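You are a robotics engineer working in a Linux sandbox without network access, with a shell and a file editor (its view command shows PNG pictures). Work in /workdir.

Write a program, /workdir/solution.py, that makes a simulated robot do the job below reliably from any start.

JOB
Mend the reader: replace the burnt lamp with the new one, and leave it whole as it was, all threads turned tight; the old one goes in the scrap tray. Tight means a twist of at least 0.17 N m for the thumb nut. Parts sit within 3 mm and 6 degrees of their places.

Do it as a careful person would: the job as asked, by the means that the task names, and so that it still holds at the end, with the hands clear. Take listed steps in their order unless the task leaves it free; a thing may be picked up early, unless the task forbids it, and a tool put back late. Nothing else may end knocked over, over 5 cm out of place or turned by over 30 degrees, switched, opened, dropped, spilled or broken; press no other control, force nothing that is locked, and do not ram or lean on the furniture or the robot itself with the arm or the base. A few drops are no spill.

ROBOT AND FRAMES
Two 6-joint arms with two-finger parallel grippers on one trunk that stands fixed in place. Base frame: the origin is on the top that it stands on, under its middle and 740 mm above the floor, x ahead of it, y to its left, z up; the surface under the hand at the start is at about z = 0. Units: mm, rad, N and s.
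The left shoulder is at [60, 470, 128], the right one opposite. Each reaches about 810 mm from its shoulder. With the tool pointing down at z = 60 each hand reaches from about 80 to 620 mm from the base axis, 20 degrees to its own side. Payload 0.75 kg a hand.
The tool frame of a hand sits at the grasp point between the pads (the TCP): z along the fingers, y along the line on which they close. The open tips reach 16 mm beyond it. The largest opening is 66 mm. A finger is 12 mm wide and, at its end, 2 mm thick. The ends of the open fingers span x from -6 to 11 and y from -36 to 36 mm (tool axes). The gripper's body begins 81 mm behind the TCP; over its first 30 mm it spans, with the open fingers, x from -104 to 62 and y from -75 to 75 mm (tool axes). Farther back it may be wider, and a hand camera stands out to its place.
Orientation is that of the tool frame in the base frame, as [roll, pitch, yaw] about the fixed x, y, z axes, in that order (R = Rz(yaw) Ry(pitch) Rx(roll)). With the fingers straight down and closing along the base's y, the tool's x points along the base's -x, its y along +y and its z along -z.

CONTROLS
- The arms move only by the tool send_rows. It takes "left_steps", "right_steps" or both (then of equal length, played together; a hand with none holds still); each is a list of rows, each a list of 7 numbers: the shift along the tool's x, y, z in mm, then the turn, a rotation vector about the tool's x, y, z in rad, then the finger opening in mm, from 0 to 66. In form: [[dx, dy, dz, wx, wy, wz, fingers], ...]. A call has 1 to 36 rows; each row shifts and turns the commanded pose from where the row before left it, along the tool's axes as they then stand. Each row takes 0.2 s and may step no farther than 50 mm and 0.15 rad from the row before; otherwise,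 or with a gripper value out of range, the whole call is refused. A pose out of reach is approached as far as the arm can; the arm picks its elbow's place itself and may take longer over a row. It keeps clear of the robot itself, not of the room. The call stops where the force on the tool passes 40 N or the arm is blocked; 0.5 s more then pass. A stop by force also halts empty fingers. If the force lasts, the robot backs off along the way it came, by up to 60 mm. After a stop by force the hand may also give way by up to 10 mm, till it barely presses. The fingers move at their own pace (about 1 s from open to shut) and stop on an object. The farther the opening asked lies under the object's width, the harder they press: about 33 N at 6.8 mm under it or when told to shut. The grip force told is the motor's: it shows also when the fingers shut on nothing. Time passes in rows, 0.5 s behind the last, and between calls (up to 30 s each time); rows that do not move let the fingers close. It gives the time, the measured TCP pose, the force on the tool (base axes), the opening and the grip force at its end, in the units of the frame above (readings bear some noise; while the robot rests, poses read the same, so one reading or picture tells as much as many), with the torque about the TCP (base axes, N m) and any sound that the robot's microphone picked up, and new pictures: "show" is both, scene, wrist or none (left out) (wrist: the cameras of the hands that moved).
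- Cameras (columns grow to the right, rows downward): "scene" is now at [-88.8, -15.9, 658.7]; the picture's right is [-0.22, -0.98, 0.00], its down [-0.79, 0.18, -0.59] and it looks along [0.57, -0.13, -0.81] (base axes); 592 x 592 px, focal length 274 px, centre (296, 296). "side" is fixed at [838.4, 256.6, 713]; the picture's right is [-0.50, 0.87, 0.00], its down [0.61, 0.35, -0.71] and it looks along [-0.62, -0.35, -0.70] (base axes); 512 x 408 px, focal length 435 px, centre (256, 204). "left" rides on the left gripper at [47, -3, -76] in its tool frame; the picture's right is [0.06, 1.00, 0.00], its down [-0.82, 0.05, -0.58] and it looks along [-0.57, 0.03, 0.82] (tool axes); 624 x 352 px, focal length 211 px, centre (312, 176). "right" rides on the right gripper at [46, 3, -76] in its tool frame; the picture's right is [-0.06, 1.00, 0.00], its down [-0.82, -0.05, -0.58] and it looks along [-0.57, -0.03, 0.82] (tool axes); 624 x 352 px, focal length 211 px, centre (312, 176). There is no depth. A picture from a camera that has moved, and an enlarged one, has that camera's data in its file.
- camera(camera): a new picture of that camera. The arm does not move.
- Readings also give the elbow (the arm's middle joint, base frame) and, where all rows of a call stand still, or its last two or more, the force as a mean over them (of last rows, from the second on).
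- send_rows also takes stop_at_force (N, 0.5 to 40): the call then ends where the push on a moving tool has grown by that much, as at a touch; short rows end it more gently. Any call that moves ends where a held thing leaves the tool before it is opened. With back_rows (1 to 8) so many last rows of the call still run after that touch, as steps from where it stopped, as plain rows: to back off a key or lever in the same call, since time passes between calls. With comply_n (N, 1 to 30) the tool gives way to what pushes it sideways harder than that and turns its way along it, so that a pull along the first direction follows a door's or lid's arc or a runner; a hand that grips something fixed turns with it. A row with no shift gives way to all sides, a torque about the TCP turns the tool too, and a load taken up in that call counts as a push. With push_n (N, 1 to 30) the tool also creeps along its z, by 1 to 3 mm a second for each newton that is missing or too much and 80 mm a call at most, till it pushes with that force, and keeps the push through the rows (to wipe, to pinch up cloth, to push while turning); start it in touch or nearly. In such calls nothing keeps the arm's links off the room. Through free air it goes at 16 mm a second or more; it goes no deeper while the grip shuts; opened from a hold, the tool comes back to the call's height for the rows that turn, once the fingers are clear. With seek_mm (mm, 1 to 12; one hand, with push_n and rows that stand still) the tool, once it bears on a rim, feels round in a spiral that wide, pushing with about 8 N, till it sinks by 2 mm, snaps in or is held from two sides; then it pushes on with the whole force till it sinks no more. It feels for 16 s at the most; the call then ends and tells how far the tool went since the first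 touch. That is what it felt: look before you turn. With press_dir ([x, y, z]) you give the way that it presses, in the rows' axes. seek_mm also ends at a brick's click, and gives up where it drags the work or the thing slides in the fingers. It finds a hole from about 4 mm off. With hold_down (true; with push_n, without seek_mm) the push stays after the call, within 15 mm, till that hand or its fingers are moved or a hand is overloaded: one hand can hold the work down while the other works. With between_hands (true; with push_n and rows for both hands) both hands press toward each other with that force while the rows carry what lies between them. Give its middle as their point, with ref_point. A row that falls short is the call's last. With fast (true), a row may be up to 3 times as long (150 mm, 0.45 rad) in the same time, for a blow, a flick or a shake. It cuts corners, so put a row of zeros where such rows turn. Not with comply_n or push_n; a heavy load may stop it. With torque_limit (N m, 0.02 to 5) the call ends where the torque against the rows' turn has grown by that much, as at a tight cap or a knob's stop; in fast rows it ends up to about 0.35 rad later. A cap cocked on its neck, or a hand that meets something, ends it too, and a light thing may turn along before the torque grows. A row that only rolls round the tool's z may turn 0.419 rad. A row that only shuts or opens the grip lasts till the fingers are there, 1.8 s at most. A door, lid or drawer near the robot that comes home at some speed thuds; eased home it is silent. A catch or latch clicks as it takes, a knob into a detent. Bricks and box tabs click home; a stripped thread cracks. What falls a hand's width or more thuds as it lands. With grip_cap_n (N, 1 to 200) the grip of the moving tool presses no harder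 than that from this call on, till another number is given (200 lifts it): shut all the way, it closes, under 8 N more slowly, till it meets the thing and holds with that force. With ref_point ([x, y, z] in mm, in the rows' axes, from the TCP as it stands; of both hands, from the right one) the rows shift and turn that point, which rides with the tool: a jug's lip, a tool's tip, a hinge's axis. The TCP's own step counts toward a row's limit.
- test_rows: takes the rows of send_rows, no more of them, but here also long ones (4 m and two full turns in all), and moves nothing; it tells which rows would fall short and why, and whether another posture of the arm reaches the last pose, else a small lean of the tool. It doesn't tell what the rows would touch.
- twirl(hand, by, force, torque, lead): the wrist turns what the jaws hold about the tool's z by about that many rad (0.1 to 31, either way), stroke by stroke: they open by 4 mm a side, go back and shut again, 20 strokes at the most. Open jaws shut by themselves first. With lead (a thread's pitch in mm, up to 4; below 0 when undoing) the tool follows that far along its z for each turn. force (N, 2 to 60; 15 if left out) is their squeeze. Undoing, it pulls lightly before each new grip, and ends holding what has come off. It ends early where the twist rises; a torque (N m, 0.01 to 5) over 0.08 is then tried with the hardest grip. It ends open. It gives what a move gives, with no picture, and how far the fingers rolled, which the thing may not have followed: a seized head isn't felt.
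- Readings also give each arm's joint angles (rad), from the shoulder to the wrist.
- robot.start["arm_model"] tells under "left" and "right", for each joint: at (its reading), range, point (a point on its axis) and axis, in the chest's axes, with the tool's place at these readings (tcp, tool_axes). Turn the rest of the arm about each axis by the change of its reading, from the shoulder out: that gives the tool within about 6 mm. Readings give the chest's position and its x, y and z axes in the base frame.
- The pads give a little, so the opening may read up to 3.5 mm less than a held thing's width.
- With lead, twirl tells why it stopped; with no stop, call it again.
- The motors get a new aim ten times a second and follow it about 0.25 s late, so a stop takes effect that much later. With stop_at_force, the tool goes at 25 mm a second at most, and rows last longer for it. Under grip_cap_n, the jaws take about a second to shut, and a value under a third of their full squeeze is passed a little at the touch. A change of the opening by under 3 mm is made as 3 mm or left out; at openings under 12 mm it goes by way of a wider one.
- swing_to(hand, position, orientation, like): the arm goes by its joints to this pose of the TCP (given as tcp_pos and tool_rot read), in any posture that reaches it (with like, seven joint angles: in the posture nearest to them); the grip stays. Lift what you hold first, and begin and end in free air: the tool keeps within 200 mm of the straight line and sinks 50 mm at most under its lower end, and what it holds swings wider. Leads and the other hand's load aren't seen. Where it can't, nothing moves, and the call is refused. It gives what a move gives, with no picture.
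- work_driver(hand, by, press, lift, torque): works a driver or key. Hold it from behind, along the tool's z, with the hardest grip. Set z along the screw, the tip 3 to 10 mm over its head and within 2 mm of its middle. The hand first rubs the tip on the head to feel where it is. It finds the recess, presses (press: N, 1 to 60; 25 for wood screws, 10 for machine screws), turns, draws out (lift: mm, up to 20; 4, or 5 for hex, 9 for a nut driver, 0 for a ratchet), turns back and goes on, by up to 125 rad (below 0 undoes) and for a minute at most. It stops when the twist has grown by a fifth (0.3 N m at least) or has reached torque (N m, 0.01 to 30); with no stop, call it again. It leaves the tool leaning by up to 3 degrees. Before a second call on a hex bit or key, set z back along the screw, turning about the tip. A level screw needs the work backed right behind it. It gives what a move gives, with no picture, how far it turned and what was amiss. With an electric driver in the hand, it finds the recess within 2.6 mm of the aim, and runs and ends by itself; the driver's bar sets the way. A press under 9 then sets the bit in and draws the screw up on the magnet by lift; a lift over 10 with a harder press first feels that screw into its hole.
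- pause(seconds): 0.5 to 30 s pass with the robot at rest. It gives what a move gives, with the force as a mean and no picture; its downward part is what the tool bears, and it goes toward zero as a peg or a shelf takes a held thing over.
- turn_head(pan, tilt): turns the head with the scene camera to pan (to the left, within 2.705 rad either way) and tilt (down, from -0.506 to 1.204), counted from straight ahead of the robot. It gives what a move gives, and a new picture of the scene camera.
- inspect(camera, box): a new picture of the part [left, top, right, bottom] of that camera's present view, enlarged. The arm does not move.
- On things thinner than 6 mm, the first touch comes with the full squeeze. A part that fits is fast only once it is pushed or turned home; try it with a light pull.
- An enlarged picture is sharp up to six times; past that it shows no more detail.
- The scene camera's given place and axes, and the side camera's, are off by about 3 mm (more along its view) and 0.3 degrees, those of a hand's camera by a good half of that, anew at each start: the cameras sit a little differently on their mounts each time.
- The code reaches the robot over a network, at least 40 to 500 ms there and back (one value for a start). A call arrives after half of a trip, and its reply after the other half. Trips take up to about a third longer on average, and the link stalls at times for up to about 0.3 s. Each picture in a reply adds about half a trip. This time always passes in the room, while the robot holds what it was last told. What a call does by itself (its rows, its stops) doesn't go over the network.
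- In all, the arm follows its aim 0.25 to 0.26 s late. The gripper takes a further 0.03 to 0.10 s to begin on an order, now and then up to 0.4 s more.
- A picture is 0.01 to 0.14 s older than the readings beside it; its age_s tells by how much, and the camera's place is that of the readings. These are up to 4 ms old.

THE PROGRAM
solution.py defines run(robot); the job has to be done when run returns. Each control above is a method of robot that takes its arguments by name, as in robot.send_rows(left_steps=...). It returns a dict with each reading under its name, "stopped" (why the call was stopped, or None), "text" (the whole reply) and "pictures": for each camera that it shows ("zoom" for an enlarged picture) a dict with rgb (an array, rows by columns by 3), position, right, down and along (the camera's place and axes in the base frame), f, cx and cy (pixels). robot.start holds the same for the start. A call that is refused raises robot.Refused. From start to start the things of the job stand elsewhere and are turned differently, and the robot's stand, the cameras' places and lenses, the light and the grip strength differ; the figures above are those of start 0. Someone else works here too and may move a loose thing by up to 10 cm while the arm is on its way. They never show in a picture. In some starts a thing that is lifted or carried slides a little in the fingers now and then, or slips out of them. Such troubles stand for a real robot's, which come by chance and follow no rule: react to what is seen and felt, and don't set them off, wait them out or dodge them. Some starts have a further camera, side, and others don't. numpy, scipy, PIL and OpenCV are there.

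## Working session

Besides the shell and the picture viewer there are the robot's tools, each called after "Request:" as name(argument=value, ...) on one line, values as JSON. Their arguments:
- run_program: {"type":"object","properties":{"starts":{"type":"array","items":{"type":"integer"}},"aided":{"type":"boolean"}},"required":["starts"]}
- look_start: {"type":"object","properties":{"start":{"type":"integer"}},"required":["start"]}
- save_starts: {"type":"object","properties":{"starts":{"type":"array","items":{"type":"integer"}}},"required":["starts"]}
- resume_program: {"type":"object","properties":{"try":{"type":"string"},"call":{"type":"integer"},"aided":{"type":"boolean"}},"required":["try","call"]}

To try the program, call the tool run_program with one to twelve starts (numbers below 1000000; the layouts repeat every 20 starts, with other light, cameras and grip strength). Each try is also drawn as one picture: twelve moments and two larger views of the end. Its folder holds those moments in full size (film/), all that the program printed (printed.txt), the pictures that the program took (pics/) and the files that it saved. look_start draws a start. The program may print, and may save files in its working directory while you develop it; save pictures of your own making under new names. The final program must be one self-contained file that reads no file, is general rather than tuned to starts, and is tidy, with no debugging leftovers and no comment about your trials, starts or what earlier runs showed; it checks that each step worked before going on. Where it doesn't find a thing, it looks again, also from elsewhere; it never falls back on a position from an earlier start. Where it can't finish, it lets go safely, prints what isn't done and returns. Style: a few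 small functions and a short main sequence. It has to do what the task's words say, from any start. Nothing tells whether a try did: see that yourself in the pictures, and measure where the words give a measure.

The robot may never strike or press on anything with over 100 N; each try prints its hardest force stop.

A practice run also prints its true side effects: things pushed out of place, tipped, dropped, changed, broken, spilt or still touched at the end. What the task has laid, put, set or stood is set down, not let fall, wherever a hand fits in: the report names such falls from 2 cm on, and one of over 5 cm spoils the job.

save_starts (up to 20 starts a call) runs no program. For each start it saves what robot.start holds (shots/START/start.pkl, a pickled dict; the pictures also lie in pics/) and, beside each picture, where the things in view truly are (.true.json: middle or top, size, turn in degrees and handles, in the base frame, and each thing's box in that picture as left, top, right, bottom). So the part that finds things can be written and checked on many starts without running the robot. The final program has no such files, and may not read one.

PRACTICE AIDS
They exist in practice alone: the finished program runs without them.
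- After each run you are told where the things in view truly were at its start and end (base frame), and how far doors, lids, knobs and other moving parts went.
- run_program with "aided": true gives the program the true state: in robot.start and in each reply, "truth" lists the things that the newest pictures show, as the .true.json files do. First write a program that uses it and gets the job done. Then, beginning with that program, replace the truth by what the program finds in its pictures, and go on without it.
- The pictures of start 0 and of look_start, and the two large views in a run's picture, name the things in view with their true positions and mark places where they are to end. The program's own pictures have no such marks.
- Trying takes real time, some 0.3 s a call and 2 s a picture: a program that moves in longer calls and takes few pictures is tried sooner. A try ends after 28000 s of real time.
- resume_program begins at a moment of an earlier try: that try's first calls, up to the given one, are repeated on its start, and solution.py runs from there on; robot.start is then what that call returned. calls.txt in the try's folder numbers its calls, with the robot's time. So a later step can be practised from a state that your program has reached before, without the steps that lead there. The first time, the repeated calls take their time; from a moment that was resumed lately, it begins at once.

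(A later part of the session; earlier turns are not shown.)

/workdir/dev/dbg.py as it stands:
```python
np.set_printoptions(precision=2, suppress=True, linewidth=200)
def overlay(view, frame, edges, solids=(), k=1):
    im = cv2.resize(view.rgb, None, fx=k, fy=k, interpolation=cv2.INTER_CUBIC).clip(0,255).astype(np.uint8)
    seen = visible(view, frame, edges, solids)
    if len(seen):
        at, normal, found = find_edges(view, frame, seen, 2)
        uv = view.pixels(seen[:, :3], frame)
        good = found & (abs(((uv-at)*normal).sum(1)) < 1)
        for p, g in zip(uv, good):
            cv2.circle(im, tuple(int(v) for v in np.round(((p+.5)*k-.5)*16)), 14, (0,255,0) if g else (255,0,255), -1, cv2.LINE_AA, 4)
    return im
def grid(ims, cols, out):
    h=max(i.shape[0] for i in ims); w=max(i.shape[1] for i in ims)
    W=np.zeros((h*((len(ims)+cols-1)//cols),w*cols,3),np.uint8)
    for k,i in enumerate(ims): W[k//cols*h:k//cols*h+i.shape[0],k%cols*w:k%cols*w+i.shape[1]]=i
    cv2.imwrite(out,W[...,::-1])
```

```bash
cd /workdir; ls; ls src dev; wc -l src/*; cat build.sh; cat src/p1*; cat src/p2*
```

```text
__pycache__
build.sh
dev
log.txt
mont.py
pics
runs
shots
solution.py
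src
start0
dev:
dbg.py
hooks.py
old
plot.py
r.py
s1.py
t1.py
t2.py
t3.py

src:
p1_geom.py
p2_vision.py
p3_things.py
p4_arm.py
p5_bench.py
p6_job.py
   92 src/p1_geom.py
  151 src/p2_vision.py
  129 src/p3_things.py
  296 src/p4_arm.py
  274 src/p5_bench.py
  101 src/p6_job.py
 1043 total
#!/bin/bash
# usage: build.sh [dev files...]
cd /workdir; cat src/p*.py > solution.py
if [ $# -gt 0 ]; then cat dev/dbg.py dev/hooks.py "$@" >> solution.py; fi
python3 -m py_compile solution.py
"""Mends the reader: nuts, cover and diffuser come off, the lamp is changed, and all goes back on.

The things are found by fitting their outlines to pictures. Each arm first looks at the reader from
several sides to learn how its true pose differs from its readings. Units: mm, rad, N.
"""
import itertools

import cv2
import numpy as np
from scipy.optimize import least_squares
from scipy.spatial.transform import Rotation


class Failed(Exception):
    """A step that could not be done."""


class Lost(Failed):
    """A thing is not where it was thought to be."""


# ---------------------------------------------------------------- poses

UP = np.array([0.0, 0.0, 1.0])
BASE = np.eye(4)
inv = np.linalg.inv


def pose(position=(0, 0, 0), turn=(0, 0, 0)):
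    """A 4 x 4 pose from a position and a rotation vector or matrix."""
    result = np.eye(4)
    result[:3, :3] = turn if np.ndim(turn) == 2 else Rotation.from_rotvec(turn).as_matrix()
    result[:3, 3] = position
    return result


def upright(position=(0, 0, 0), yaw=0.0):
    return pose(position, yaw * UP)


def hand_at(position, yaw=0.0, lean=0.0):
    """The pose of a tool that points down, or leans about the line on which it closes."""
    return upright(position, yaw) @ pose(turn=(0, np.pi + lean, 0))


def six(frame):
    """Position and rotation vector of a pose."""
    return np.r_[frame[:3, 3], Rotation.from_matrix(frame[:3, :3]).as_rotvec()]


def nudged(frame, step):
    """The pose shifted and turned along its own axes."""
    return frame @ pose(step[:3], step[3:])


def raised(frame, height):
    return pose(height * UP) @ frame


def gap(a, b):
    """The shift and turn, in base axes, that take pose b to pose a."""
    return np.r_[a[:3, 3] - b[:3, 3], Rotation.from_matrix(a[:3, :3] @ b[:3, :3].T).as_rotvec()]


def carry(frame, points):
    return np.asarray(points, float) @ frame[:3, :3].T + frame[:3, 3]


def yaw_of(frame):
    return np.arctan2(-frame[0, 1], frame[1, 1])


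def wrapped(angle, period=2 * np.pi):
    return (angle + period / 2) % period - period / 2


def norm(vectors):
    return np.linalg.norm(vectors, axis=-1)


def lattice(xs, ys, zs):
    return np.stack(np.meshgrid(xs, ys, zs, indexing="ij"), -1).reshape(-1, 3).astype(float)


def either_way(span, step):
    """Even steps from -span to span."""
    return np.arange(-(span // step), span // step + 1) * step


def slopes(function, at, step=1e-5):
    base = function(at)
    return np.array([function(at + step * axis) - base for axis in np.eye(len(at))]).T / step


# ---------------------------------------------------------------- fitting outlines to pictures
# An outline is a table of edge points: place, outward normal, tangent, outward change of colour, and the
# side it shows on (1: towards the camera, -1: away from it, 0: all round).

PLACE, OUT, TANGENT, CHANGE, SIDE = slice(0, 3), slice(3, 6), slice(6, 9), slice(9, 12), 12
LIGHTER = np.array([1, 1, 1]) / 3
REDDER = np.array([1.0, -1.0, 0.0])
GREENER = np.array([-1.0, 1.5, -0.5])
ANY = np.zeros(3)


def rim(radius, z, change, side=0, count=48):
    """The outline of a level circle."""
    angle = np.arange(count) * 2 * np.pi / count
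    out = np.c_[np.cos(angle), np.sin(angle), np.zeros(count)]
    return np.c_[z * UP + radius * out, out, np.cross(UP, out), np.tile([*change, side], (count, 1))]


def line(start, end, out, change, side=0, count=24):
    """The outline of a straight edge."""
    tangent = np.subtract(end, start) / norm(np.subtract(end, start))
    return np.c_[np.linspace(start, end, count), np.tile([*out, *tangent, *change, side], (count, 1))]


def oblong(half, z, change, side=0, count=24):
    """The outline of a level rectangle, less its corners."""
    outs = np.array([[1, 0, 0], [0, 1, 0], [-1, 0, 0], [0, -1, 0]])
    return np.vstack([line(*((out + end * np.cross(UP, out)) * [*half, 0] + z * UP for end in (-0.88, 0.88)),
                           out, change, side, count) for out in outs])


def placed(frame, edges):
    """The outline carried into another frame."""
    turn = frame[:3, :3].T
    return np.c_[carry(frame, edges[:, PLACE]), edges[:, OUT] @ turn, edges[:, TANGENT] @ turn, edges[:, CHANGE.start:]]


class View:
    """A picture with its camera, shrunk to a focal length of `f` at most; `hidden` tells which rays from the
    camera the fingers block."""

    def __init__(self, picture, hidden=None, f=np.inf):
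        scale = min(1, f / picture["f"])
        rgb = cv2.resize(picture["rgb"].astype(np.float32), None, fx=scale, fy=scale, interpolation=cv2.INTER_AREA)
        self.rgb, self.size = cv2.GaussianBlur(rgb, (0, 0), 0.7), np.array(rgb.shape[1::-1])
        self.f, self.centre = scale * picture["f"], scale * np.array([picture["cx"], picture["cy"]]) - 0.5
        axes = Rotation.from_matrix(np.c_[picture["right"], picture["down"], picture["along"]])
        self.given = self.camera = pose(picture["position"], axes.as_matrix())
        self.hidden = hidden

    def pixels(self, points, frame=BASE):
        rays = carry(inv(self.camera) @ frame, points)
        return self.f * rays[..., :2] / np.maximum(rays[..., 2:], 1e-3) + self.centre

    def shows(self, pixels):
        inside = ((pixels > 2) & (pixels < self.size - 3)).all(-1)
        if self.hidden is None:
            return inside
        return inside & ~self.hidden(np.insert((pixels - self.centre) / self.f, 2, 1.0, axis=-1))

    def colours(self, pixels):
        return cv2.remap(self.rgb, pixels.astype(np.float32), None, cv2.INTER_LINEAR, borderMode=cv2.BORDER_REPLICATE)

    def box_round(self, points):
        """The part of the picture that holds the points, for an enlargement."""
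        at = self.pixels(points)
        span = self.size * np.clip(((np.ptp(at, axis=0) + 24) / self.size).max(), 1 / 6, 1)
        corner = np.clip((at.min(0) + at.max(0) - span) / 2, 0, self.size - span)
        return [int(edge) for edge in (*corner, *(corner + span))]


def strength(step, edges):
    """How well steps of colour (sample, edge point, rgb) match what each edge point expects."""
    either = np.hypot(step @ LIGHTER, 2 * step @ GREENER)
    return np.where(edges[:, CHANGE].any(-1), (step * edges[:, CHANGE]).sum(-1), either)


def on_show(view, points, edges):
    """Which edge points, at these places, lie on the side where they show."""
    sight = view.camera[:3, 3] - points
    return (edges[:, SIDE] == 0) | ((sight * edges[:, OUT]).sum(-1) * edges[:, SIDE] > 0.02 * norm(sight))


def find(view, edges, spots, turns, blur):
    """Tries an outline at all spots and turns, to within `blur` mm. Gives the best pose and its score, up to 1."""
    best, best_score = BASE, -1.0
    for turn, some in itertools.product(turns, np.array_split(spots, len(spots) // 4000 + 1)):
        turned = placed(turn, edges)
        points = some[:, None] + turned[:, PLACE]
        inner, outer = (view.pixels(points + way * blur * turned[:, OUT]) for way in (-1, 1))
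        facing = on_show(view, points, turned)
        counted = facing & view.shows(outer) & view.shows(inner)
        match = np.tanh(strength(view.colours(outer) - view.colours(inner), edges) / 20)
        scores = (match * counted).sum(1) / np.maximum(counted.sum(1), 0.6 * facing.sum(1) + 1)
        if scores.max() > best_score:
            best, best_score = pose(some[scores.argmax()]) @ turn, scores.max()
    return best, best_score


def visible(view, frame, edges, solids):
    """The edge points that the camera sees; solids are upright cylinders (x, y, radius, top)."""
    there = placed(frame, edges)
    keep = on_show(view, there[:, PLACE], there) & view.shows(view.pixels(there[:, PLACE]))
    points = edges[:, PLACE]
    sight = carry(inv(frame), view.camera[:3, 3]) - points
    for x, y, radius, top in solids:
        reach = (top - points[:, 2]) / sight[:, 2]
        nearest = (([x, y] - points[:, :2]) * sight[:, :2]).sum(1) / norm(sight[:, :2]) ** 2
        passes = points[:, :2] + np.clip(nearest, 0, reach)[:, None] * sight[:, :2]
        own = abs(norm(points[:, :2] - [x, y]) - radius) < 0.5
        keep &= (reach < 0.005) | own | (norm(passes - [x, y]) > radius + 0.7)
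    return edges[keep]


def find_edges(view, frame, edges, reach):
    """Looks up to `reach` pixels across each edge point: found places, normals, and which were found."""
    at = view.pixels(edges[:, PLACE], frame)
    along, outward = (view.pixels(edges[:, PLACE] + 0.1 * edges[:, way], frame) - at for way in (TANGENT, OUT))
    normal = np.c_[along[:, 1], -along[:, 0]] / norm(along)[:, None]
    normal *= np.sign((outward * normal).sum(1))[:, None]
    offsets = np.arange(-reach - 1, reach + 1.1, 0.5)
    colours = view.colours(at + offsets[:, None, None] * normal)
    power = strength(colours[2:] - colours[:-2], edges)
    best = np.argmax(power[1:-1], axis=0) + 1
    a, b, c = (power[best + k, np.arange(len(best))] for k in (-1, 0, 1))
    offset = offsets[best + 1] + np.clip(0.25 * (a - c) / np.minimum(a - 2 * b + c, -1e-6), -1, 1)
    return at + offset[:, None] * normal, normal, (b >= a) & (b >= c) & (b > 2)


def fit_outline(view, guess, edges, solids, spread, reaches=(6, 4, 3, 2, 2)):
    """Fits a thing's pose to the picture; `spread` is the covariance of the guess along its own axes.
    Gives the pose, the information that the picture holds on it, and the share of edge points that match."""
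    step, prior = np.zeros(6), inv(spread)
    for reach in reaches:
        seen = visible(view, nudged(guess, step), edges, solids)
        if len(seen) < 15:
            return guess, np.zeros((6, 6)), 0.0
        at, normal, found = find_edges(view, nudged(guess, step), seen, reach)

        def misses(s):
            return ((view.pixels(seen[:, PLACE], nudged(guess, s)) - at) * normal).sum(1)

        slope = slopes(misses, step)
        for _ in range(5):
            miss = misses(step)
            weight = found / (1 + (miss * 5 / reach) ** 2)
            information = slope.T @ (weight[:, None] * slope)
            step = step - np.linalg.solve(information + prior, slope.T @ (weight * miss) + prior @ step)
    return nudged(guess, step), information, np.mean(found & (abs(miss) < 1))
```

```bash
cd /workdir; cat src/p3*
```

```text
# ---------------------------------------------------------------- the things of the job

STUDS = np.array([(-47, 47, 0), (47, -47, 0), (47, 47, 0), (-47, -47, 0)])
BOARD, COVER_TOP, STUD_TOP, READER_TOP = 58, 88, 100, 104
RING_HEIGHT, TRAY_FLOOR = 12, 4


class Thing:
    """A box with rounded corners whose pose is that of its foot. `width` and `grip` tell where the fingers
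    take it, and it is sought in steps of `grain`. Its outline is the same again after a turn by `period`."""

    def __init__(self, name, height, radius=0, half=(0, 0), edges=(), solids=(), width=0, grip=19, grain=3,
                 period=0, entry=0, diodes=0, sag=0, lean=0, hollow=False, at=None):
        self.name, self.height, self.radius, self.half = name, height, radius, np.array(half)
        self.edges, self.solids, self.period = np.vstack(edges) if len(edges) else None, solids, period
        self.width, self.grip, self.grain, self.lean, self.hollow = width, grip, grain, lean, hollow
        self.entry, self.diodes, self.sag, self.pose = entry, diodes, sag, at

    @property
    def position(self):
        return self.pose[:3, 3]

    @property
    def extent(self):
        return norm(self.half) + self.radius

    def distance(self, points):
        local = carry(inv(self.pose), points)
        local[..., 0] -= self.lean * local[..., 2]
        over = abs(local[..., :2]) - self.half
        aside = norm(np.maximum(over, 0)) + np.minimum(over.max(-1), 0) - self.radius
        return np.maximum(abs(aside) if self.hollow else aside, local[..., 2] - self.height)

    def underside(self):
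        """Points round its foot, in its own frame."""
        out = rim(1, 0, ANY, count=16)[:, OUT]
        return out * self.radius + np.clip(3 * out, -1, 1) * [*self.half, 0]

    def search(self, view, spots, yaws=None):
        """The likeliest pose in the view at which it stands on one of the spots."""
        turn = self.grain / self.extent
        yaws = np.arange(0, self.period + 1e-6, turn) if yaws is None else yaws
        few = self.edges[::len(self.edges) // 64 + 1]
        guess = find(view, few, spots, [upright(yaw=yaw) for yaw in yaws], self.grain)[0]
        steps = either_way(3, 1) / 3
        turns = [upright(yaw=yaw_of(guess) + step * turn) for step in (steps if self.period else [0])]
        return find(view, self.edges, guess[:3, 3] + self.grain * lattice(steps, steps, [0]), turns, self.grain / 2)[0]

    def fit(self, view, guess, rise=4.0, posts=()):
        """Its pose as it stands upright about at the guess, within `rise` mm of that height; None if it does not."""
        spread = np.diag([5, 5, rise, 0.02, 0.02, 0.1 if self.period else 1e-4]) ** 2
        tops = [(carry(inv(guess), post.position + post.height * UP), post.radius) for post in posts]
        solids = [*self.solids, *((x, y, radius, top) for (x, y, top), radius in tops)]
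        seen, _, share = fit_outline(view, guess, self.edges, solids, spread)
        if share > 0.55:
            return upright(seen[:3, 3], yaw_of(seen) + (self.diode_turn(view, seen, solids) if self.diodes else 0))

    def diode_turn(self, view, frame, solids):
        """The least turn of a lamp's frame that puts its yellow diodes where they belong."""
        ring = visible(view, frame, rim(22, self.height, ANY, count=240), solids)
        blue = view.colours(view.pixels(ring[None, :, PLACE], frame))[0, :, 2]
        wave = (blue.mean() - blue) @ np.exp(1j * self.diodes * np.arctan2(ring[:, 1], ring[:, 0]))
        return np.angle(wave) / self.diodes


def new_nut(number):
    change = LIGHTER + GREENER
    edges = [rim(12.2, 14.3, change, -1, 64), rim(12.2, 4.7, change, 1, 64), rim(3.27, 15, LIGHTER, -1, 16)]
    return Thing(f"thumb nut {number}", 15, 12.3, edges=edges, width=24, grip=19.5, grain=2.5, entry=9)


def new_cover():
    edges = [rim(23, 46, -REDDER), rim(16.33, 46, REDDER, count=36), rim(24, 46, LIGHTER, -1), oblong((60, 60), 30, ANY)]
    return Thing("cover", 46, half=(60, 60), edges=edges, solids=[(0, 0, 24, 46)], width=48, grip=49.5, grain=5,
                 period=np.pi / 2, entry=20, sag=0.012)


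def new_reader():
    """The reader's body, with the outline that it has when it is closed."""
    edges = [placed(pose(BOARD * UP), new_cover().edges)]
    nut = np.vstack([rim(12.23, 14.7, LIGHTER, -1, 40), rim(3.27, 15, LIGHTER, -1, 12)])
    edges += [placed(pose(stud + COVER_TOP * UP), nut) for stud in STUDS]
    solids = [(0, 0, 24, READER_TOP)] + [(x, y, 12.3, COVER_TOP + 15) for x, y, _ in STUDS]
    return Thing("reader", BOARD, half=(61, 61), edges=edges, solids=solids, grain=5, period=np.pi / 2)


def reader_posts(frame):
    """The lens barrel and the studs."""
    return [Thing("lens", READER_TOP, 14, at=frame)] + [Thing("stud", STUD_TOP, 3, at=frame @ pose(stud)) for stud in STUDS]


def new_ring(name, change, diodes=0):
    """A lamp or the diffuser; `change` is how the colour changes from it to its surroundings."""
    edges = [rim(27.95, RING_HEIGHT, change, count=64), rim(15.5, RING_HEIGHT, -change, count=36)]
    return Thing(name, RING_HEIGHT, 28, edges=edges, width=55, entry=40, diodes=diodes)


def new_tray():
    edges = [oblong((69.5, 54.5), 29.5, -REDDER, -1, 14), oblong((67.5, 52.5), 1, -REDDER, 1, 14)]
    return Thing("scrap tray", 30, half=(70, 55), edges=edges, grain=7, period=np.pi, hollow=True)


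def new_leaflet():
    """The leaflet with the room behind it."""
    lean = np.tan(np.radians(30))
    up = np.array([lean, 0, 1]) / np.hypot(lean, 1)
    low, high = (np.array([[-100 + lean * z, y, z] for y in (-210, 210)]) for z in (3, 265))
    edges = [line(*low, -up, -LIGHTER, count=16), line(*high, up, -LIGHTER, count=16),
             line(low[0], high[0], (0, -1, 0), -LIGHTER, count=14), line(low[1], high[1], (0, 1, 0), -LIGHTER, count=14)]
    return Thing("leaflet", 265, half=(100, 215), edges=edges, grain=12, period=2 * np.pi, lean=lean)


def robot_body(arms):
    """The robot's own fixed parts, as things to keep clear of."""
    parts = [Thing("mast", 700, 26, at=pose((-5, 0, 0))), Thing("mast foot", 75, 50, at=BASE)]
    for arm in arms:
        foot = pose((*arm.shoulder[:2], 0))
        parts += [Thing("shoulder", 200, 70, at=foot), Thing("arm foot", 40, 108, at=foot)]
    return parts


def gripper_points(opening):
    """Points on the underside of a gripper, in its tool frame."""
    fingers = [(x * (1 + back / 32), side * (opening / 2 + y * (2 + 0.55 * back)), 16 - back)
               for back in range(0, 91, 10) for x in (-7, 0, 9) for y in (0, 1) for side in (-1, 1)]
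    return np.vstack([fingers, lattice((-30, 0, 30), either_way(75, 15), (-81,)),
                      lattice(range(-104, -30, 15), (-30, 0, 30), (-81,)), lattice((25, 48, 70), (-25, 0, 25), (-62, -100))])
```

```bash
cd /workdir; cat src/p4*
```

```text
# ---------------------------------------------------------------- one arm

JOINTS = [0, 1, 3, 4, 5, 6]
STICTION = np.array([4, 11, 7, 2.2, 1.5, 4]) / 1000
# How far the arm may differ from its readings: joint zeros, sag of shoulder and elbow, the stand's
# place, the camera's place and turn on its mount, and the joints' scale.
DOUBT = np.r_[[0.04] * 6, 0.01, 0.01, 8, 8, 8, 2, 2, 2, [0.003] * 3, [0.01] * 6]
VIEW_NOISE = np.diag([0.15] * 3 + [0.001] * 3) ** 2
WEIGHT = np.array([1, 1, 1, 100, 100, 100])
TIPS, OPEN, WRIST_STOP = 16, 66.0, 2.9


class Arm:
    """Moves one soft arm to true poses; it learns how they differ from its readings by looking at the reader."""

    def __init__(self, robot, side):
        self.robot, self.side = robot, side
        model = robot.start["arm_model"][side]
        chest = np.array(robot.start["chest position"]).round()
        self.home = np.array(model["at"])[JOINTS]
        self.axes = np.array(model["axis"])[JOINTS] / norm(model["axis"])[JOINTS, None]
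        self.pivots = np.array(model["point"])[JOINTS] + chest
        self.home_tool = pose(model["tcp"] + chest, Rotation.from_matrix(np.transpose(model["tool_axes"])).as_matrix())
        self.shoulder, self.spin = self.pivots[1], np.sign(self.axes[5, 2])
        self.errors, self.doubt, self.sightings = np.zeros(len(DOUBT)), np.diag(DOUBT ** 2), []
        self.stiction, self.opening, self.load, self.held = STICTION, OPEN, None, None
        self.note(robot.start)
        self.whole = View(robot.start["pictures"][side])
        self.mount = inv(self.read) @ self.whole.given
        self.lens_z = self.mount[2, 3]
        self.aim = self.q + self.sag(self.q)

    # ------------------------------------------------------------ where it is

    def forward(self, q):
        """The tool's pose and Jacobian at the joint angles q."""
        frame, axes, pivots = BASE, [], []
        turns = Rotation.from_rotvec(self.axes * (q - self.home)[:, None]).as_matrix()
        for axis, pivot, turn in zip(self.axes, self.pivots, turns):
            axes.append(frame[:3, :3] @ axis)
            pivots.append(carry(frame, pivot))
            frame = frame @ pose(pivot - turn @ pivot, turn)
        frame = frame @ self.home_tool
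        return frame, np.c_[np.cross(axes, frame[:3, 3] - pivots), axes].T

    def levers(self, q):
        """How far the tool lies out from the shoulder and from the elbow, in half metres."""
        return -self.forward(q)[1][2, 1:3] / 500

    def sag(self, q):
        """How far the aim must lie from q to hold the arm there."""
        return np.r_[0, -(0.018 + (self.load.sag if self.load else 0)) * self.levers(q), 0, 0, 0]

    def true(self, q, errors=None):
        """The tool's true pose at the joint readings q."""
        e = self.errors if errors is None else errors
        off = e[:6] + np.r_[0, e[6:8] * self.levers(q), 0, 0, 0] + e[17:] * (q - self.home)
        return pose(e[8:11]) @ self.forward(q + off)[0]

    def lens(self, errors=None):
        """The camera's true pose in the tool frame."""
        return nudged(BASE, (self.errors if errors is None else errors)[11:17]) @ self.mount

    def eye(self, q, errors=None):
        return self.true(q, errors) @ self.lens(errors)

    @property
    def tool(self):
        return self.true(self.q)

    def outward(self, position):
        """How far out from the shoulder a place lies, and in which direction."""
        x, y = np.moveaxis(position[..., :2] - self.shoulder[:2], -1, 0)
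        return np.hypot(x, y), np.arctan2(y, x)

    def reach(self, z):
        """How far out from the shoulder the tool works with ease at that height, pointing down."""
        return np.sqrt(590 ** 2 - (z + 200 - self.shoulder[2]) ** 2)

    def reaches(self, position, z):
        return self.outward(position)[0] < self.reach(z)

    def in_reach(self, frame):
        """The pose, drawn in towards the shoulder as far as need be."""
        distance, heading = self.outward(frame[:3, 3])
        return pose(carry(upright(yaw=heading), [min(0, self.reach(frame[2, 3]) - distance), 0, 0])) @ frame

    def outline(self):
        """Points on the underside of the gripper and of its load, in the tool frame."""
        return np.vstack([gripper_points(self.width)] + ([carry(self.held, self.load.underside())] if self.load else []))

    def sweep(self, start, end):
        """About the poses that the tool passes between two others."""
        turn = wrapped(self.outward(end[:3, 3])[1] - self.outward(start[:3, 3])[1])
        turn += self.spin * (self.roll_for(end) - self.roll_for(start))
        return [pose((1 - s) * start[:3, 3] + s * end[:3, 3], (upright(yaw=s * turn) @ start)[:3, :3])
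                for s in np.linspace(0, 1, 25)] + [end]

    def roll_for(self, goal):
        """About the wrist's roll that a pose calls for."""
        return self.spin * wrapped(yaw_of(goal) - self.outward(goal[:3, 3])[1])

    def solve(self, goal):
        """The joint readings at which the tool is truly at the goal."""
        q = np.r_[self.q[:5], self.roll_for(goal)]
        for _ in range(60):
            miss = gap(goal, self.true(q))
            if norm(miss[:3]) < 0.02 and norm(miss[3:]) < 1e-4:
                return np.r_[q[:5], np.clip(wrapped(q[5]), -3.03, 3.03)]
            step = np.linalg.solve(self.forward(q)[1], miss)
            q += step * min(1, 0.2 / abs(step).max())
            q[2] = max(q[2], 0.12)
        raise Failed(f"the {self.side} arm does not reach {goal[:3, 3].round()}")

    def joints_at(self, read):
        """The joint readings, made finer by a read pose of the tool."""
        frame, jacobian = self.forward(self.q)
        weight = np.array([1, 1, 1, 200, 200, 200])
        system = np.r_[jacobian * weight[:, None], 50 * np.eye(6)]
        return self.q + np.linalg.lstsq(system, np.r_[gap(read, frame) * weight, np.zeros(6)], rcond=None)[0]

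    def note(self, reply):
        self.reply = reply
        self.read = pose(reply[self.side + "_tcp_pos"], Rotation.from_euler("xyz", reply[self.side + "_tool_rot"]).as_matrix())
        self.q = np.array(reply[self.side + "_joint angles"])[JOINTS]
        self.q = self.joints_at(self.read)
        self.width = reply[self.side + "_grip_width"]
        self.twist = reply[self.side + "_ft_torque"][2]

    # ------------------------------------------------------------ what it sees

    def behind_fingers(self, rays):
        lens, half = self.lens(), self.width / 2
        rays = rays @ lens[:3, :3].T
        to_tips = (TIPS - lens[2, 3]) / np.maximum(rays[..., 2], 1e-3)
        x = lens[0, 3] + rays[..., 0] * to_tips
        y = lens[1, 3] + rays[..., 1] * np.minimum(to_tips, (lens[0, 3] + 14) / np.maximum(-rays[..., 0], 1e-3))
        return (abs(y) > half - 2) & (x < 9 - 0.12 * (abs(y) - half))

    def picture(self, points=None):
        """A new view from the hand's camera, placed where the camera truly is; enlarged round the points, if given."""
        if points is None:
            view = View(self.robot.camera(camera=self.side)["pictures"][self.side], self.behind_fingers)
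        else:
            self.whole.camera = self.eye(self.q)
            picture = self.robot.inspect(camera=self.side, box=self.whole.box_round(points))["pictures"]["zoom"]
            view = View(picture, self.behind_fingers, 3.5 * norm(points - self.whole.camera[:3, 3]).mean())
        view.q = self.joints_at(view.given @ inv(self.mount))
        view.camera = self.eye(view.q)
        return view

    def measure_fingers(self):
        """Learns from the apparent spacing of the open fingertips how far behind them the camera sits."""
        edges = np.vstack([line((-2, y, TIPS), (7, y, TIPS), (0, -np.sign(y), 0), LIGHTER) for y in (-OPEN / 2, OPEN / 2)])
        view = self.picture(carry(self.tool, edges[:, PLACE]))
        view.camera, view.hidden = self.lens(), None
        guess = find(view, edges, lattice([0], either_way(4, 0.5), either_way(6, 1)), [BASE], 0.7)[0]
        seen, _, share = fit_outline(view, guess, edges, (), np.diag([0.01, 3, 3, 1e-4, 1e-4, 1e-4]) ** 2)
        if share > 0.7:
            self.lens_z = view.camera[2, 3] - seen[2, 3]
        return share > 0.7

    def measure_load(self):
        """Learns how the load sits in the fingers now."""
        thing, turn = self.load, np.kron(np.eye(2), self.held[:3, :3])
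        view = self.picture(carry(self.tool @ self.held, thing.edges[:, PLACE]))
        view.camera = self.lens()
        spots = self.held[:3, 3] + lattice(either_way(8, 1), [0], either_way(6, 1))
        guess = find(view, thing.edges, spots, [pose(turn=self.held[:3, :3])], 1.5)[0]
        spread = turn.T @ np.diag([3, 1, 2, 0.002, 0.002, 0.02 if thing.period else 1e-4]) ** 2 @ turn
        self.held, _, share = fit_outline(view, guess, thing.edges, thing.solids, spread)
        return share

    def calibrate(self, view, thing, start, reaches):
        """Refines the arm's errors by a view of a thing whose pose is known. Tells if the outline matched."""
        frame = thing.pose
        lever = slopes(lambda e: six(inv(frame) @ view.camera @ inv(self.eye(view.q, e)) @ frame), self.errors)
        noise = slopes(lambda s: six(inv(frame) @ view.camera @ inv(nudged(view.camera, s)) @ frame), np.zeros(6))
        noise = noise @ VIEW_NOISE @ noise.T
        spread = lever @ self.doubt @ lever.T + noise
        seen, information, share = fit_outline(view, start, thing.edges, thing.solids, spread, reaches)
        if share > 0.6:
            sizes, directions = np.linalg.eigh(np.linalg.solve(np.eye(6) + information @ noise, information))
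            self.sightings.append((view.q, inv(seen) @ view.camera, frame, (directions * np.sqrt(abs(sizes))).T))
            self.refit()
        return share > 0.6

    def refit(self):
        def misses(scaled):
            e = scaled * DOUBT
            views = [weight @ six(camera @ inv(self.eye(q, e)) @ frame) for q, camera, frame, weight in self.sightings]
            return np.concatenate([scaled, [(self.lens(e)[2, 3] - self.lens_z) / 0.1], *views])

        best = least_squares(misses, self.errors / DOUBT, max_nfev=5)
        self.errors, self.doubt = best.x * DOUBT, inv(best.jac.T @ best.jac) * np.outer(DOUBT, DOUBT)

    # ------------------------------------------------------------ how it moves

    def send(self, steps, **options):
        """Plays steps of the aim. Gives the reason if the robot stopped them."""
        rows = [[*map(float, step), float(self.opening)] for step in steps]
        for first in range(0, len(rows), 36):
            self.note(self.robot.send_rows(**{self.side + "_steps": rows[first:first + 36]}, **options))
            if self.reply["stopped"]:
                self.aim = self.q + self.sag(self.q)
                break
        if self.load and self.width < self.load.width - 6:
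            raise Lost(f"the {self.load.name} slipped from the fingers")
        return self.reply["stopped"]

    def way(self, start, end, shares):
        """Poses along the straight way between two postures."""
        a, b = self.forward(start)[0][:3, 3], self.forward(end)[0][:3, 3]
        return [pose(a + s * (b - a), self.forward(start + s * (end - start))[0][:3, :3]) for s in shares]

    def steps(self, aim, pace):
        """Moves the aim smoothly, by about `pace` mm a row, and gives the steps."""
        start, self.aim = self.aim, aim
        sample = self.way(start, aim, np.linspace(0, 1, 9))
        length, turn = sum(norm(gap(b, a).reshape(2, 3)) for a, b in zip(sample, sample[1:]))
        shares = np.linspace(0, 1, int(max(length / pace, turn / 0.095)) + 2)
        path = self.way(start, aim, shares - 0.4 * np.sin(2 * np.pi * shares) / (2 * np.pi))
        return [six(inv(a) @ b) for a, b in zip(path, path[1:])]

    def drive(self, target, pace=30):
        """Takes up the joints' friction and moves to the joint readings, once."""
        slack = np.sign(target - self.q) * (abs(target - self.q) > 0.0006) * self.stiction
        steps = self.steps(self.q + self.sag(self.q) + slack, 30) + self.steps(target + self.sag(target) + slack, pace)
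        stopped = self.send(steps + [np.zeros(6)] * 2)
        if stopped:
            raise Failed(f"the {self.side} arm was stopped: {stopped}")

    def go(self, goal, within=np.inf, pace=30):
        """Takes the tool to a true pose in free air; with `within` (mm) it goes on till it is that near."""
        miss = gap(goal, self.tool)
        for near in within * np.linspace(1, 2.5, 16):
            target = self.trimmed(miss) if norm(miss * WEIGHT) < 4 else self.solve(goal)
            way = np.sign(target - self.q) * (abs(target - self.q) > 0.0006)
            self.drive(target, pace)
            miss = gap(goal, self.tool)
            if norm(miss[:3]) > 20:
                raise Failed(f"the {self.side} arm fell short of {goal[:3, 3].round()}")
            short = (target - self.q) * way
            self.aim = self.aim - 0.3 * short * way
            self.stiction = np.clip(self.stiction + 0.15 * short, 0.5 * STICTION, 2 * STICTION)
            if norm(miss[:3] * [1, 1, 0.6]) < near and norm(miss[3:]) < 0.01 * near:
                break

    def trimmed(self, miss):
        """Joint readings that make up for a small miss with little motion."""
        jacobian = self.forward(self.q)[1] * WEIGHT[:, None]
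        return self.q + np.linalg.solve(jacobian.T @ jacobian + 30 ** 2 * np.eye(6), jacobian.T @ (miss * WEIGHT))

    def lower(self, goal, beyond):
        """Sinks to the goal, and at most `beyond` mm past it, till the tool bears on something.
        Gives how far above the goal that was."""
        for height in np.arange(self.tool[2, 3] - goal[2, 3] - 2.3, -beyond - 2.3, -2.3):
            before = self.tool[2, 3]
            self.drive(self.solve(raised(goal, height)), pace=2)
            if before - self.tool[2, 3] < 0.6 and self.tool[2, 3] - goal[2, 3] - height > 4:
                break
        return self.tool[2, 3] - goal[2, 3]

    def relax(self):
        """Stops pressing."""
        self.drive(self.q)

    def roll(self, angle, step=0.41, **options):
        """Turns the wrist alone, anticlockwise as seen from above. Gives the reason if the robot stopped it."""
        count = int(abs(angle) / step) + 1
        self.aim = self.aim + np.r_[np.zeros(5), self.spin * angle]
        return self.send([np.r_[np.zeros(5), -angle / count]] * count, **options)

    def roll_to(self, angle, **options):
        return self.roll(angle - self.spin * self.aim[5], **options)

    def fingers(self, opening):
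        self.opening = min(opening, OPEN)
        self.send([np.zeros(6)] * 2)

    def grip(self, thing):
        self.fingers(0)
        if abs(self.width - thing.width) > 4:
            self.fingers(thing.width + 18)
            raise Lost(f"the fingers did not find the {thing.name}")

    def take(self, thing):
        """Counts the gripped thing as the load."""
        self.load, self.held, thing.pose = thing, inv(self.tool) @ thing.pose, None

    def release(self):
        thing, there, self.load = self.load, self.tool @ self.held, None
        thing.pose = upright(there[:3, 3], yaw_of(there))
        self.fingers(thing.width + 14)
```

```bash
cd /workdir; cat src/p5*
```

```text
# ---------------------------------------------------------------- finding and moving things

MARGIN = 15
TURNS, LEANS = np.arange(24) * np.pi / 12, (0, 0.25, -0.25)
# Views of the reader, from an arm's shoulder: ahead of it, aside of it, height, and turn of the hand.
VIEWPOINTS = [(-20, 0, 200, 0), (0, 0, 170, 1.4), (0, 0, 170, -1.4), (50, 50, 160, 0.8), (50, -50, 160, -0.8),
              (-70, 0, 160, 0)]


def field(step, near=40, far=500):
    """Spots on the table ahead of the robot."""
    return lattice(np.arange(near, far, step), either_way(460, step), [0])


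class Bench:
    """The things on the table and the two arms that move them."""

    def __init__(self, robot):
        self.robot = robot
        self.arms = [Arm(robot, "left"), Arm(robot, "right")]
        self.leaflet, self.reader, self.tray, self.cover = new_leaflet(), new_reader(), new_tray(), new_cover()
        self.new_lamp = new_ring("new lamp", -LIGHTER, diodes=12)
        self.burnt_lamp = new_ring("burnt lamp", ANY)
        self.diffuser = new_ring("diffuser", -REDDER)
        self.nuts, self.posts = [new_nut(number + 1) for number in range(4)], []
        self.things = robot_body(self.arms) + [self.leaflet, self.reader, self.tray, self.cover, self.new_lamp,
                                               self.burnt_lamp, self.diffuser, *self.nuts]

    def others(self, but=None):
        return [thing for thing in self.things + self.posts if thing.pose is not None and thing is not but]

    def distances(self, points, but=None):
        return np.array([thing.distance(points) for thing in self.others(but)])

    def seat(self, z, stud=(0, 0, 0)):
        """A place on the reader."""
        return self.reader.pose @ pose(z * UP + stud)

    # ------------------------------------------------------------ ways

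    def route(self, arm, goal):
        """The lowest way up, across and down to the goal that keeps clear of all things, else the clearest."""
        start, outline, best = arm.tool, arm.outline(), (-np.inf, [])
        for height in np.arange(max(start[2, 3], goal[2, 3]), 300, 8):
            a, b = (arm.in_reach(raised(end, height - end[2, 3])) for end in (start, goal))
            for stops in ([a, b], [a, pose(a[:3, 3], b[:3, :3]), b], [a, pose(b[:3, 3], a[:3, :3]), b]):
                passed = [carry(frame, outline) for leg in zip(stops, stops[1:]) for frame in arm.sweep(*leg)]
                clearance = self.distances(np.vstack(passed)).min()
                if clearance > MARGIN:
                    return stops
                if clearance > best[0] + 1:
                    best = clearance, stops
        if best[0] < 0:
            raise Failed(f"the {arm.side} arm has no clear way to {goal[:3, 3].round()}")
        return best[1]

    def follow(self, arm, goal):
        for stop in self.route(arm, goal) + [goal]:
            if norm(gap(stop, arm.tool) * [1, 1, 1, 100, 100, 100]) > 3:
                arm.go(stop)

    def rest(self, arm):
        """Takes the hand up and to its own side."""
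        spot = np.array([arm.shoulder[0] + 240, 0.83 * arm.shoulder[1], 240])
        if norm(arm.tool[:3, 3] - spot) > 40:
            self.follow(arm, hand_at(spot, arm.outward(spot)[1]))

    def travel(self, arm, goal):
        """Takes the hand to the goal, or as near as it reaches with ease, with the other hand out of the way."""
        self.rest(self.arms[arm is self.arms[0]])
        self.follow(arm, arm.in_reach(goal))

    def viewpoint(self, arm, centre, ahead, aside, z, turn):
        spot = carry(upright(centre * [1, 1, 0], arm.outward(centre)[1]), [ahead, aside, z])
        self.travel(arm, hand_at(spot, arm.outward(spot)[1] + turn))

    # ------------------------------------------------------------ looking

    def vacant(self, thing, spots):
        """The spots on the table that no other thing takes up."""
        return spots[self.distances(spots * [1, 1, 0], thing).min(0) > 0.7 * (thing.radius + thing.half.min())]

    def overview(self):
        for arm in self.arms:
            self.rest(arm)
        return View(self.robot.turn_head(pan=0, tilt=1.05)["pictures"]["scene"])

    def enlarged(self, whole, points):
        return View(self.robot.inspect(camera="scene", box=whole.box_round(points))["pictures"]["zoom"])

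    def seek_from_above(self, thing):
        """Looks for a thing with the head's camera. Gives its pose, or None."""
        whole = self.overview()
        if thing is self.leaflet:
            spots = field(thing.grain, 300, 800)
            return thing.fit(whole, thing.search(whole, spots, either_way(0.8, 0.04)), 1)
        spots = self.vacant(thing, field(thing.grain))
        guess = thing.search(self.enlarged(whole, spots), spots)
        return thing.fit(self.enlarged(whole, carry(guess, lattice((-90, 90), (-90, 90), (0, thing.height)))), guess, 1)

    def seek_by_hand(self, thing, centre):
        """Looks round a place with the hands' cameras. Gives the thing's pose, or None."""
        spots = self.vacant(thing, field(thing.grain))
        for place in ((0, 0, 210, 0), (60, 80, 210, -0.8), (60, -80, 210, 0.8), (-60, 0, 210, 0)):
            for arm in sorted(self.arms, key=lambda arm: arm.outward(centre)[0]):
                self.viewpoint(arm, centre, *place)
                guess = thing.search(arm.picture(), spots)
                seen = thing.fit(arm.picture(carry(guess, thing.underside())), guess)
                if seen is not None:
                    return seen

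    def seek(self, thing, centre):
        """Finds a thing on the table, wherever it is."""
        thing.pose = None
        for _ in range(2):
            thing.pose = self.seek_from_above(thing)
            if thing.pose is None:
                thing.pose = self.seek_by_hand(thing, centre)
            if thing.pose is not None:
                return
        raise Failed(f"the {thing.name} is nowhere to be seen")

    def look(self, arm, thing, span):
        """Sees with the hand's camera where a thing stands, within `span` mm of where it should."""
        steps = either_way(span, thing.grain)
        view = arm.picture(thing.position + (thing.extent + span) * rim(1, 0, ANY)[:, OUT] + thing.height * UP)
        yaws = yaw_of(thing.pose) + (either_way(0.3, 0.06) if thing.period else np.zeros(1))
        seen = thing.fit(view, thing.search(view, thing.position + lattice(steps, steps, [0]), yaws), posts=self.posts[:1])
        if seen is None:
            raise Lost(f"the {thing.name} is not where it was")
        thing.pose = seen

    def calibrate(self, arm):
        """Lets an arm learn its errors from views of the closed reader."""
        reader = self.reader
        if not arm.measure_fingers():
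            raise Failed(f"the {arm.side} camera does not show the fingers")
        for place in VIEWPOINTS:
            self.viewpoint(arm, reader.position, *place)
            view, steps = arm.picture(), either_way(12 if arm.sightings else 44, 2)
            spots = reader.position + lattice(steps, steps, [0])
            guess = find(view, reader.edges, spots, [pose(turn=reader.pose[:3, :3])], 2.5)[0]
            if arm.calibrate(view, reader, guess, (8, 6, 4, 3, 2, 2)):
                arm.calibrate(arm.picture(carry(reader.pose, reader.edges[:, PLACE])), reader, reader.pose, (3, 2, 2))
        if len(arm.sightings) < 8:
            raise Failed(f"the {arm.side} camera does not show the reader")

    def survey(self):
        """Finds the things of the job and calibrates the arms."""
        for thing in (self.leaflet, self.reader):
            thing.pose = self.seek_from_above(thing)
        if self.reader.pose is None:
            raise Failed("the reader is nowhere to be seen")
        self.reader.pose = upright(self.reader.position * [1, 1, 0], wrapped(yaw_of(self.reader.pose), np.pi / 2))
        self.posts = reader_posts(self.reader.pose)
        self.cover.pose = self.burnt_lamp.pose = self.seat(BOARD)
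        self.diffuser.pose = self.seat(BOARD + RING_HEIGHT)
        for nut, stud in zip(self.nuts, STUDS):
            nut.pose = self.seat(COVER_TOP, stud)
        for arm in self.arms:
            self.calibrate(arm)
        for thing in (self.tray, self.new_lamp):
            self.seek(thing, self.reader.position)

    # ------------------------------------------------------------ choosing

    def free_spot(self, thing, arms):
        """A place on the table with room round it: on one arm's own side, or between two."""
        spots = field(10, 100, 440)
        for arm in arms:
            spots = spots[arm.reaches(spots, 100) & (arm.outward(spots)[0] > 230)]
        if len(arms) == 1:
            spots = spots[spots[:, 1] * np.sign(arms[0].shoulder[1]) > 150]
        needed = [110 if other.position[2] + other.height > 50 else thing.extent + 35 for other in self.others(thing)]
        room = (self.distances(spots, thing).T - needed).min(1)
        return pose(spots[np.argmax(np.minimum(room, 0) - 0.02 * norm(spots - self.reader.position))])

    def awkwardness(self, arm, thing, tool):
        """How cramped a hand is that holds a thing with this pose of the tool."""
        gaps = self.distances(carry(tool, gripper_points(min(thing.width + 16, OPEN))), thing).min(1)
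        roll = abs(arm.roll_for(tool))
        return (np.maximum(MARGIN - gaps, 0) ** 2).sum() + 2 * roll ** 2 + 1000 * (roll > 2.6)

    def choose_grasp(self, arm, thing, goal, period):
        """The easiest grasp, in the thing's frame, and the goal turned by the easiest multiple of the period."""
        options = []
        for lean in LEANS:
            grasps = [hand_at((thing.grip - 11) * UP, turn, lean) @ pose(-11 * UP) for turn in TURNS]
            take, leave = ([self.awkwardness(arm, thing, end @ grasp) for grasp in grasps] for end in (thing.pose, goal))
            options += [(take[g] + leave[(g + t) % 24] + 200 * abs(lean), grasps[g], goal @ upright(yaw=TURNS[t]))
                        for g in range(24) for t in range(0, 24, round(period / TURNS[1]))]
        return min(options, key=lambda option: option[0])[1:]

    # ------------------------------------------------------------ picking and putting

    def nearest_arm(self, position):
        return min(self.arms, key=lambda arm: arm.outward(position)[0])

    def on_reader(self, frame):
        return self.reader.distance(frame[:3, 3] * [1, 1, 0]) < 0

    def clear_of_posts(self, frame):
        """How far a thing must rise from that pose to be free."""
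        return READER_TOP + 3 - frame[2, 3] if self.on_reader(frame) else 15

    def pick(self, arm, thing, goal, period):
        """Looks where the thing is now and takes it up. Gives the goal, turned as suits the grasp."""
        arm.fingers(thing.width + 18)
        self.travel(arm, raised(thing.pose @ self.choose_grasp(arm, thing, goal, period)[0], 60))
        self.look(arm, thing, 25)
        grasp, goal = self.choose_grasp(arm, thing, goal, period)
        self.travel(arm, raised(thing.pose @ grasp, 60))
        arm.go(raised(thing.pose @ grasp, thing.height + TIPS - thing.grip + 8), 1.5)
        self.look(arm, thing, 6)
        arm.go(thing.pose @ grasp, 1)
        arm.grip(thing)
        rise = self.clear_of_posts(thing.pose)
        arm.take(thing)
        arm.go(raised(arm.tool, rise), pace=5)
        return goal

    def let_go(self, arm):
        """Leaves the load where it bears, and sees that it stands there."""
        thing = arm.load
        arm.relax()
        arm.release()
        arm.go(raised(arm.tool, 18), pace=10)
        arm.go(arm.in_reach(raised(arm.tool, 35)))
        self.look(arm, thing, 10)

    def put_down(self, arm, goal):
        """Sets the load on the table or in the tray."""
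        self.travel(arm, raised(goal, 45) @ inv(arm.held))
        arm.go(raised(goal, 14) @ inv(arm.held), 3, pace=10)
        if arm.lower(goal @ inv(arm.held), 12) > 12:
            raise Failed(f"something is in the way of the {arm.load.name}")
        self.let_go(arm)

    def put_on(self, arm, goal):
        """Threads the load over the reader's posts and seats it."""
        thing, free = arm.load, self.clear_of_posts(goal)
        self.travel(arm, raised(goal, free + 12) @ inv(arm.held))
        for offset in [(0, 0, 0)] * 2 + list(1.3 * rim(1, 0, ANY, count=6)[[0, 3, 1, 4, 2, 5], OUT]):
            arm.measure_load()
            seated = pose(offset) @ goal @ inv(arm.held)
            arm.go(raised(seated, free), 1.2, pace=10)
            arm.go(raised(seated, min(free, thing.entry)), 0.7, pace=5)
            if arm.lower(seated, 3) < 2.5:
                break
            arm.drive(arm.solve(raised(arm.tool, 6)), pace=3)
        else:
            raise Failed(f"the {thing.name} does not go into its place")
        self.let_go(arm)
        if norm(thing.position - goal[:3, 3]) > 3:
            raise Lost(f"the {thing.name} does not sit in its place")

    def put(self, arm, goal):
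        (self.put_on if self.on_reader(goal) else self.put_down)(arm, goal)

    def move(self, thing, goal=None, period=TURNS[1]):
        """Takes a thing to the goal or, without one, aside; by way of the table if no arm reaches both places."""
        arm = self.nearest_arm(thing.position)
        if goal is None:
            goal = self.free_spot(thing, [arm])
        taker = self.nearest_arm(goal[:3, 3])
        if taker is not arm:
            if taker.reaches(thing.position, 100 + thing.position[2] / 2):
                arm = taker
            elif not arm.reaches(goal[:3, 3], 100 + goal[2, 3] / 2):
                self.put(arm, self.pick(arm, thing, self.free_spot(thing, self.arms), TURNS[1]))
                arm = taker
        self.put(arm, self.pick(arm, thing, goal, period))
```

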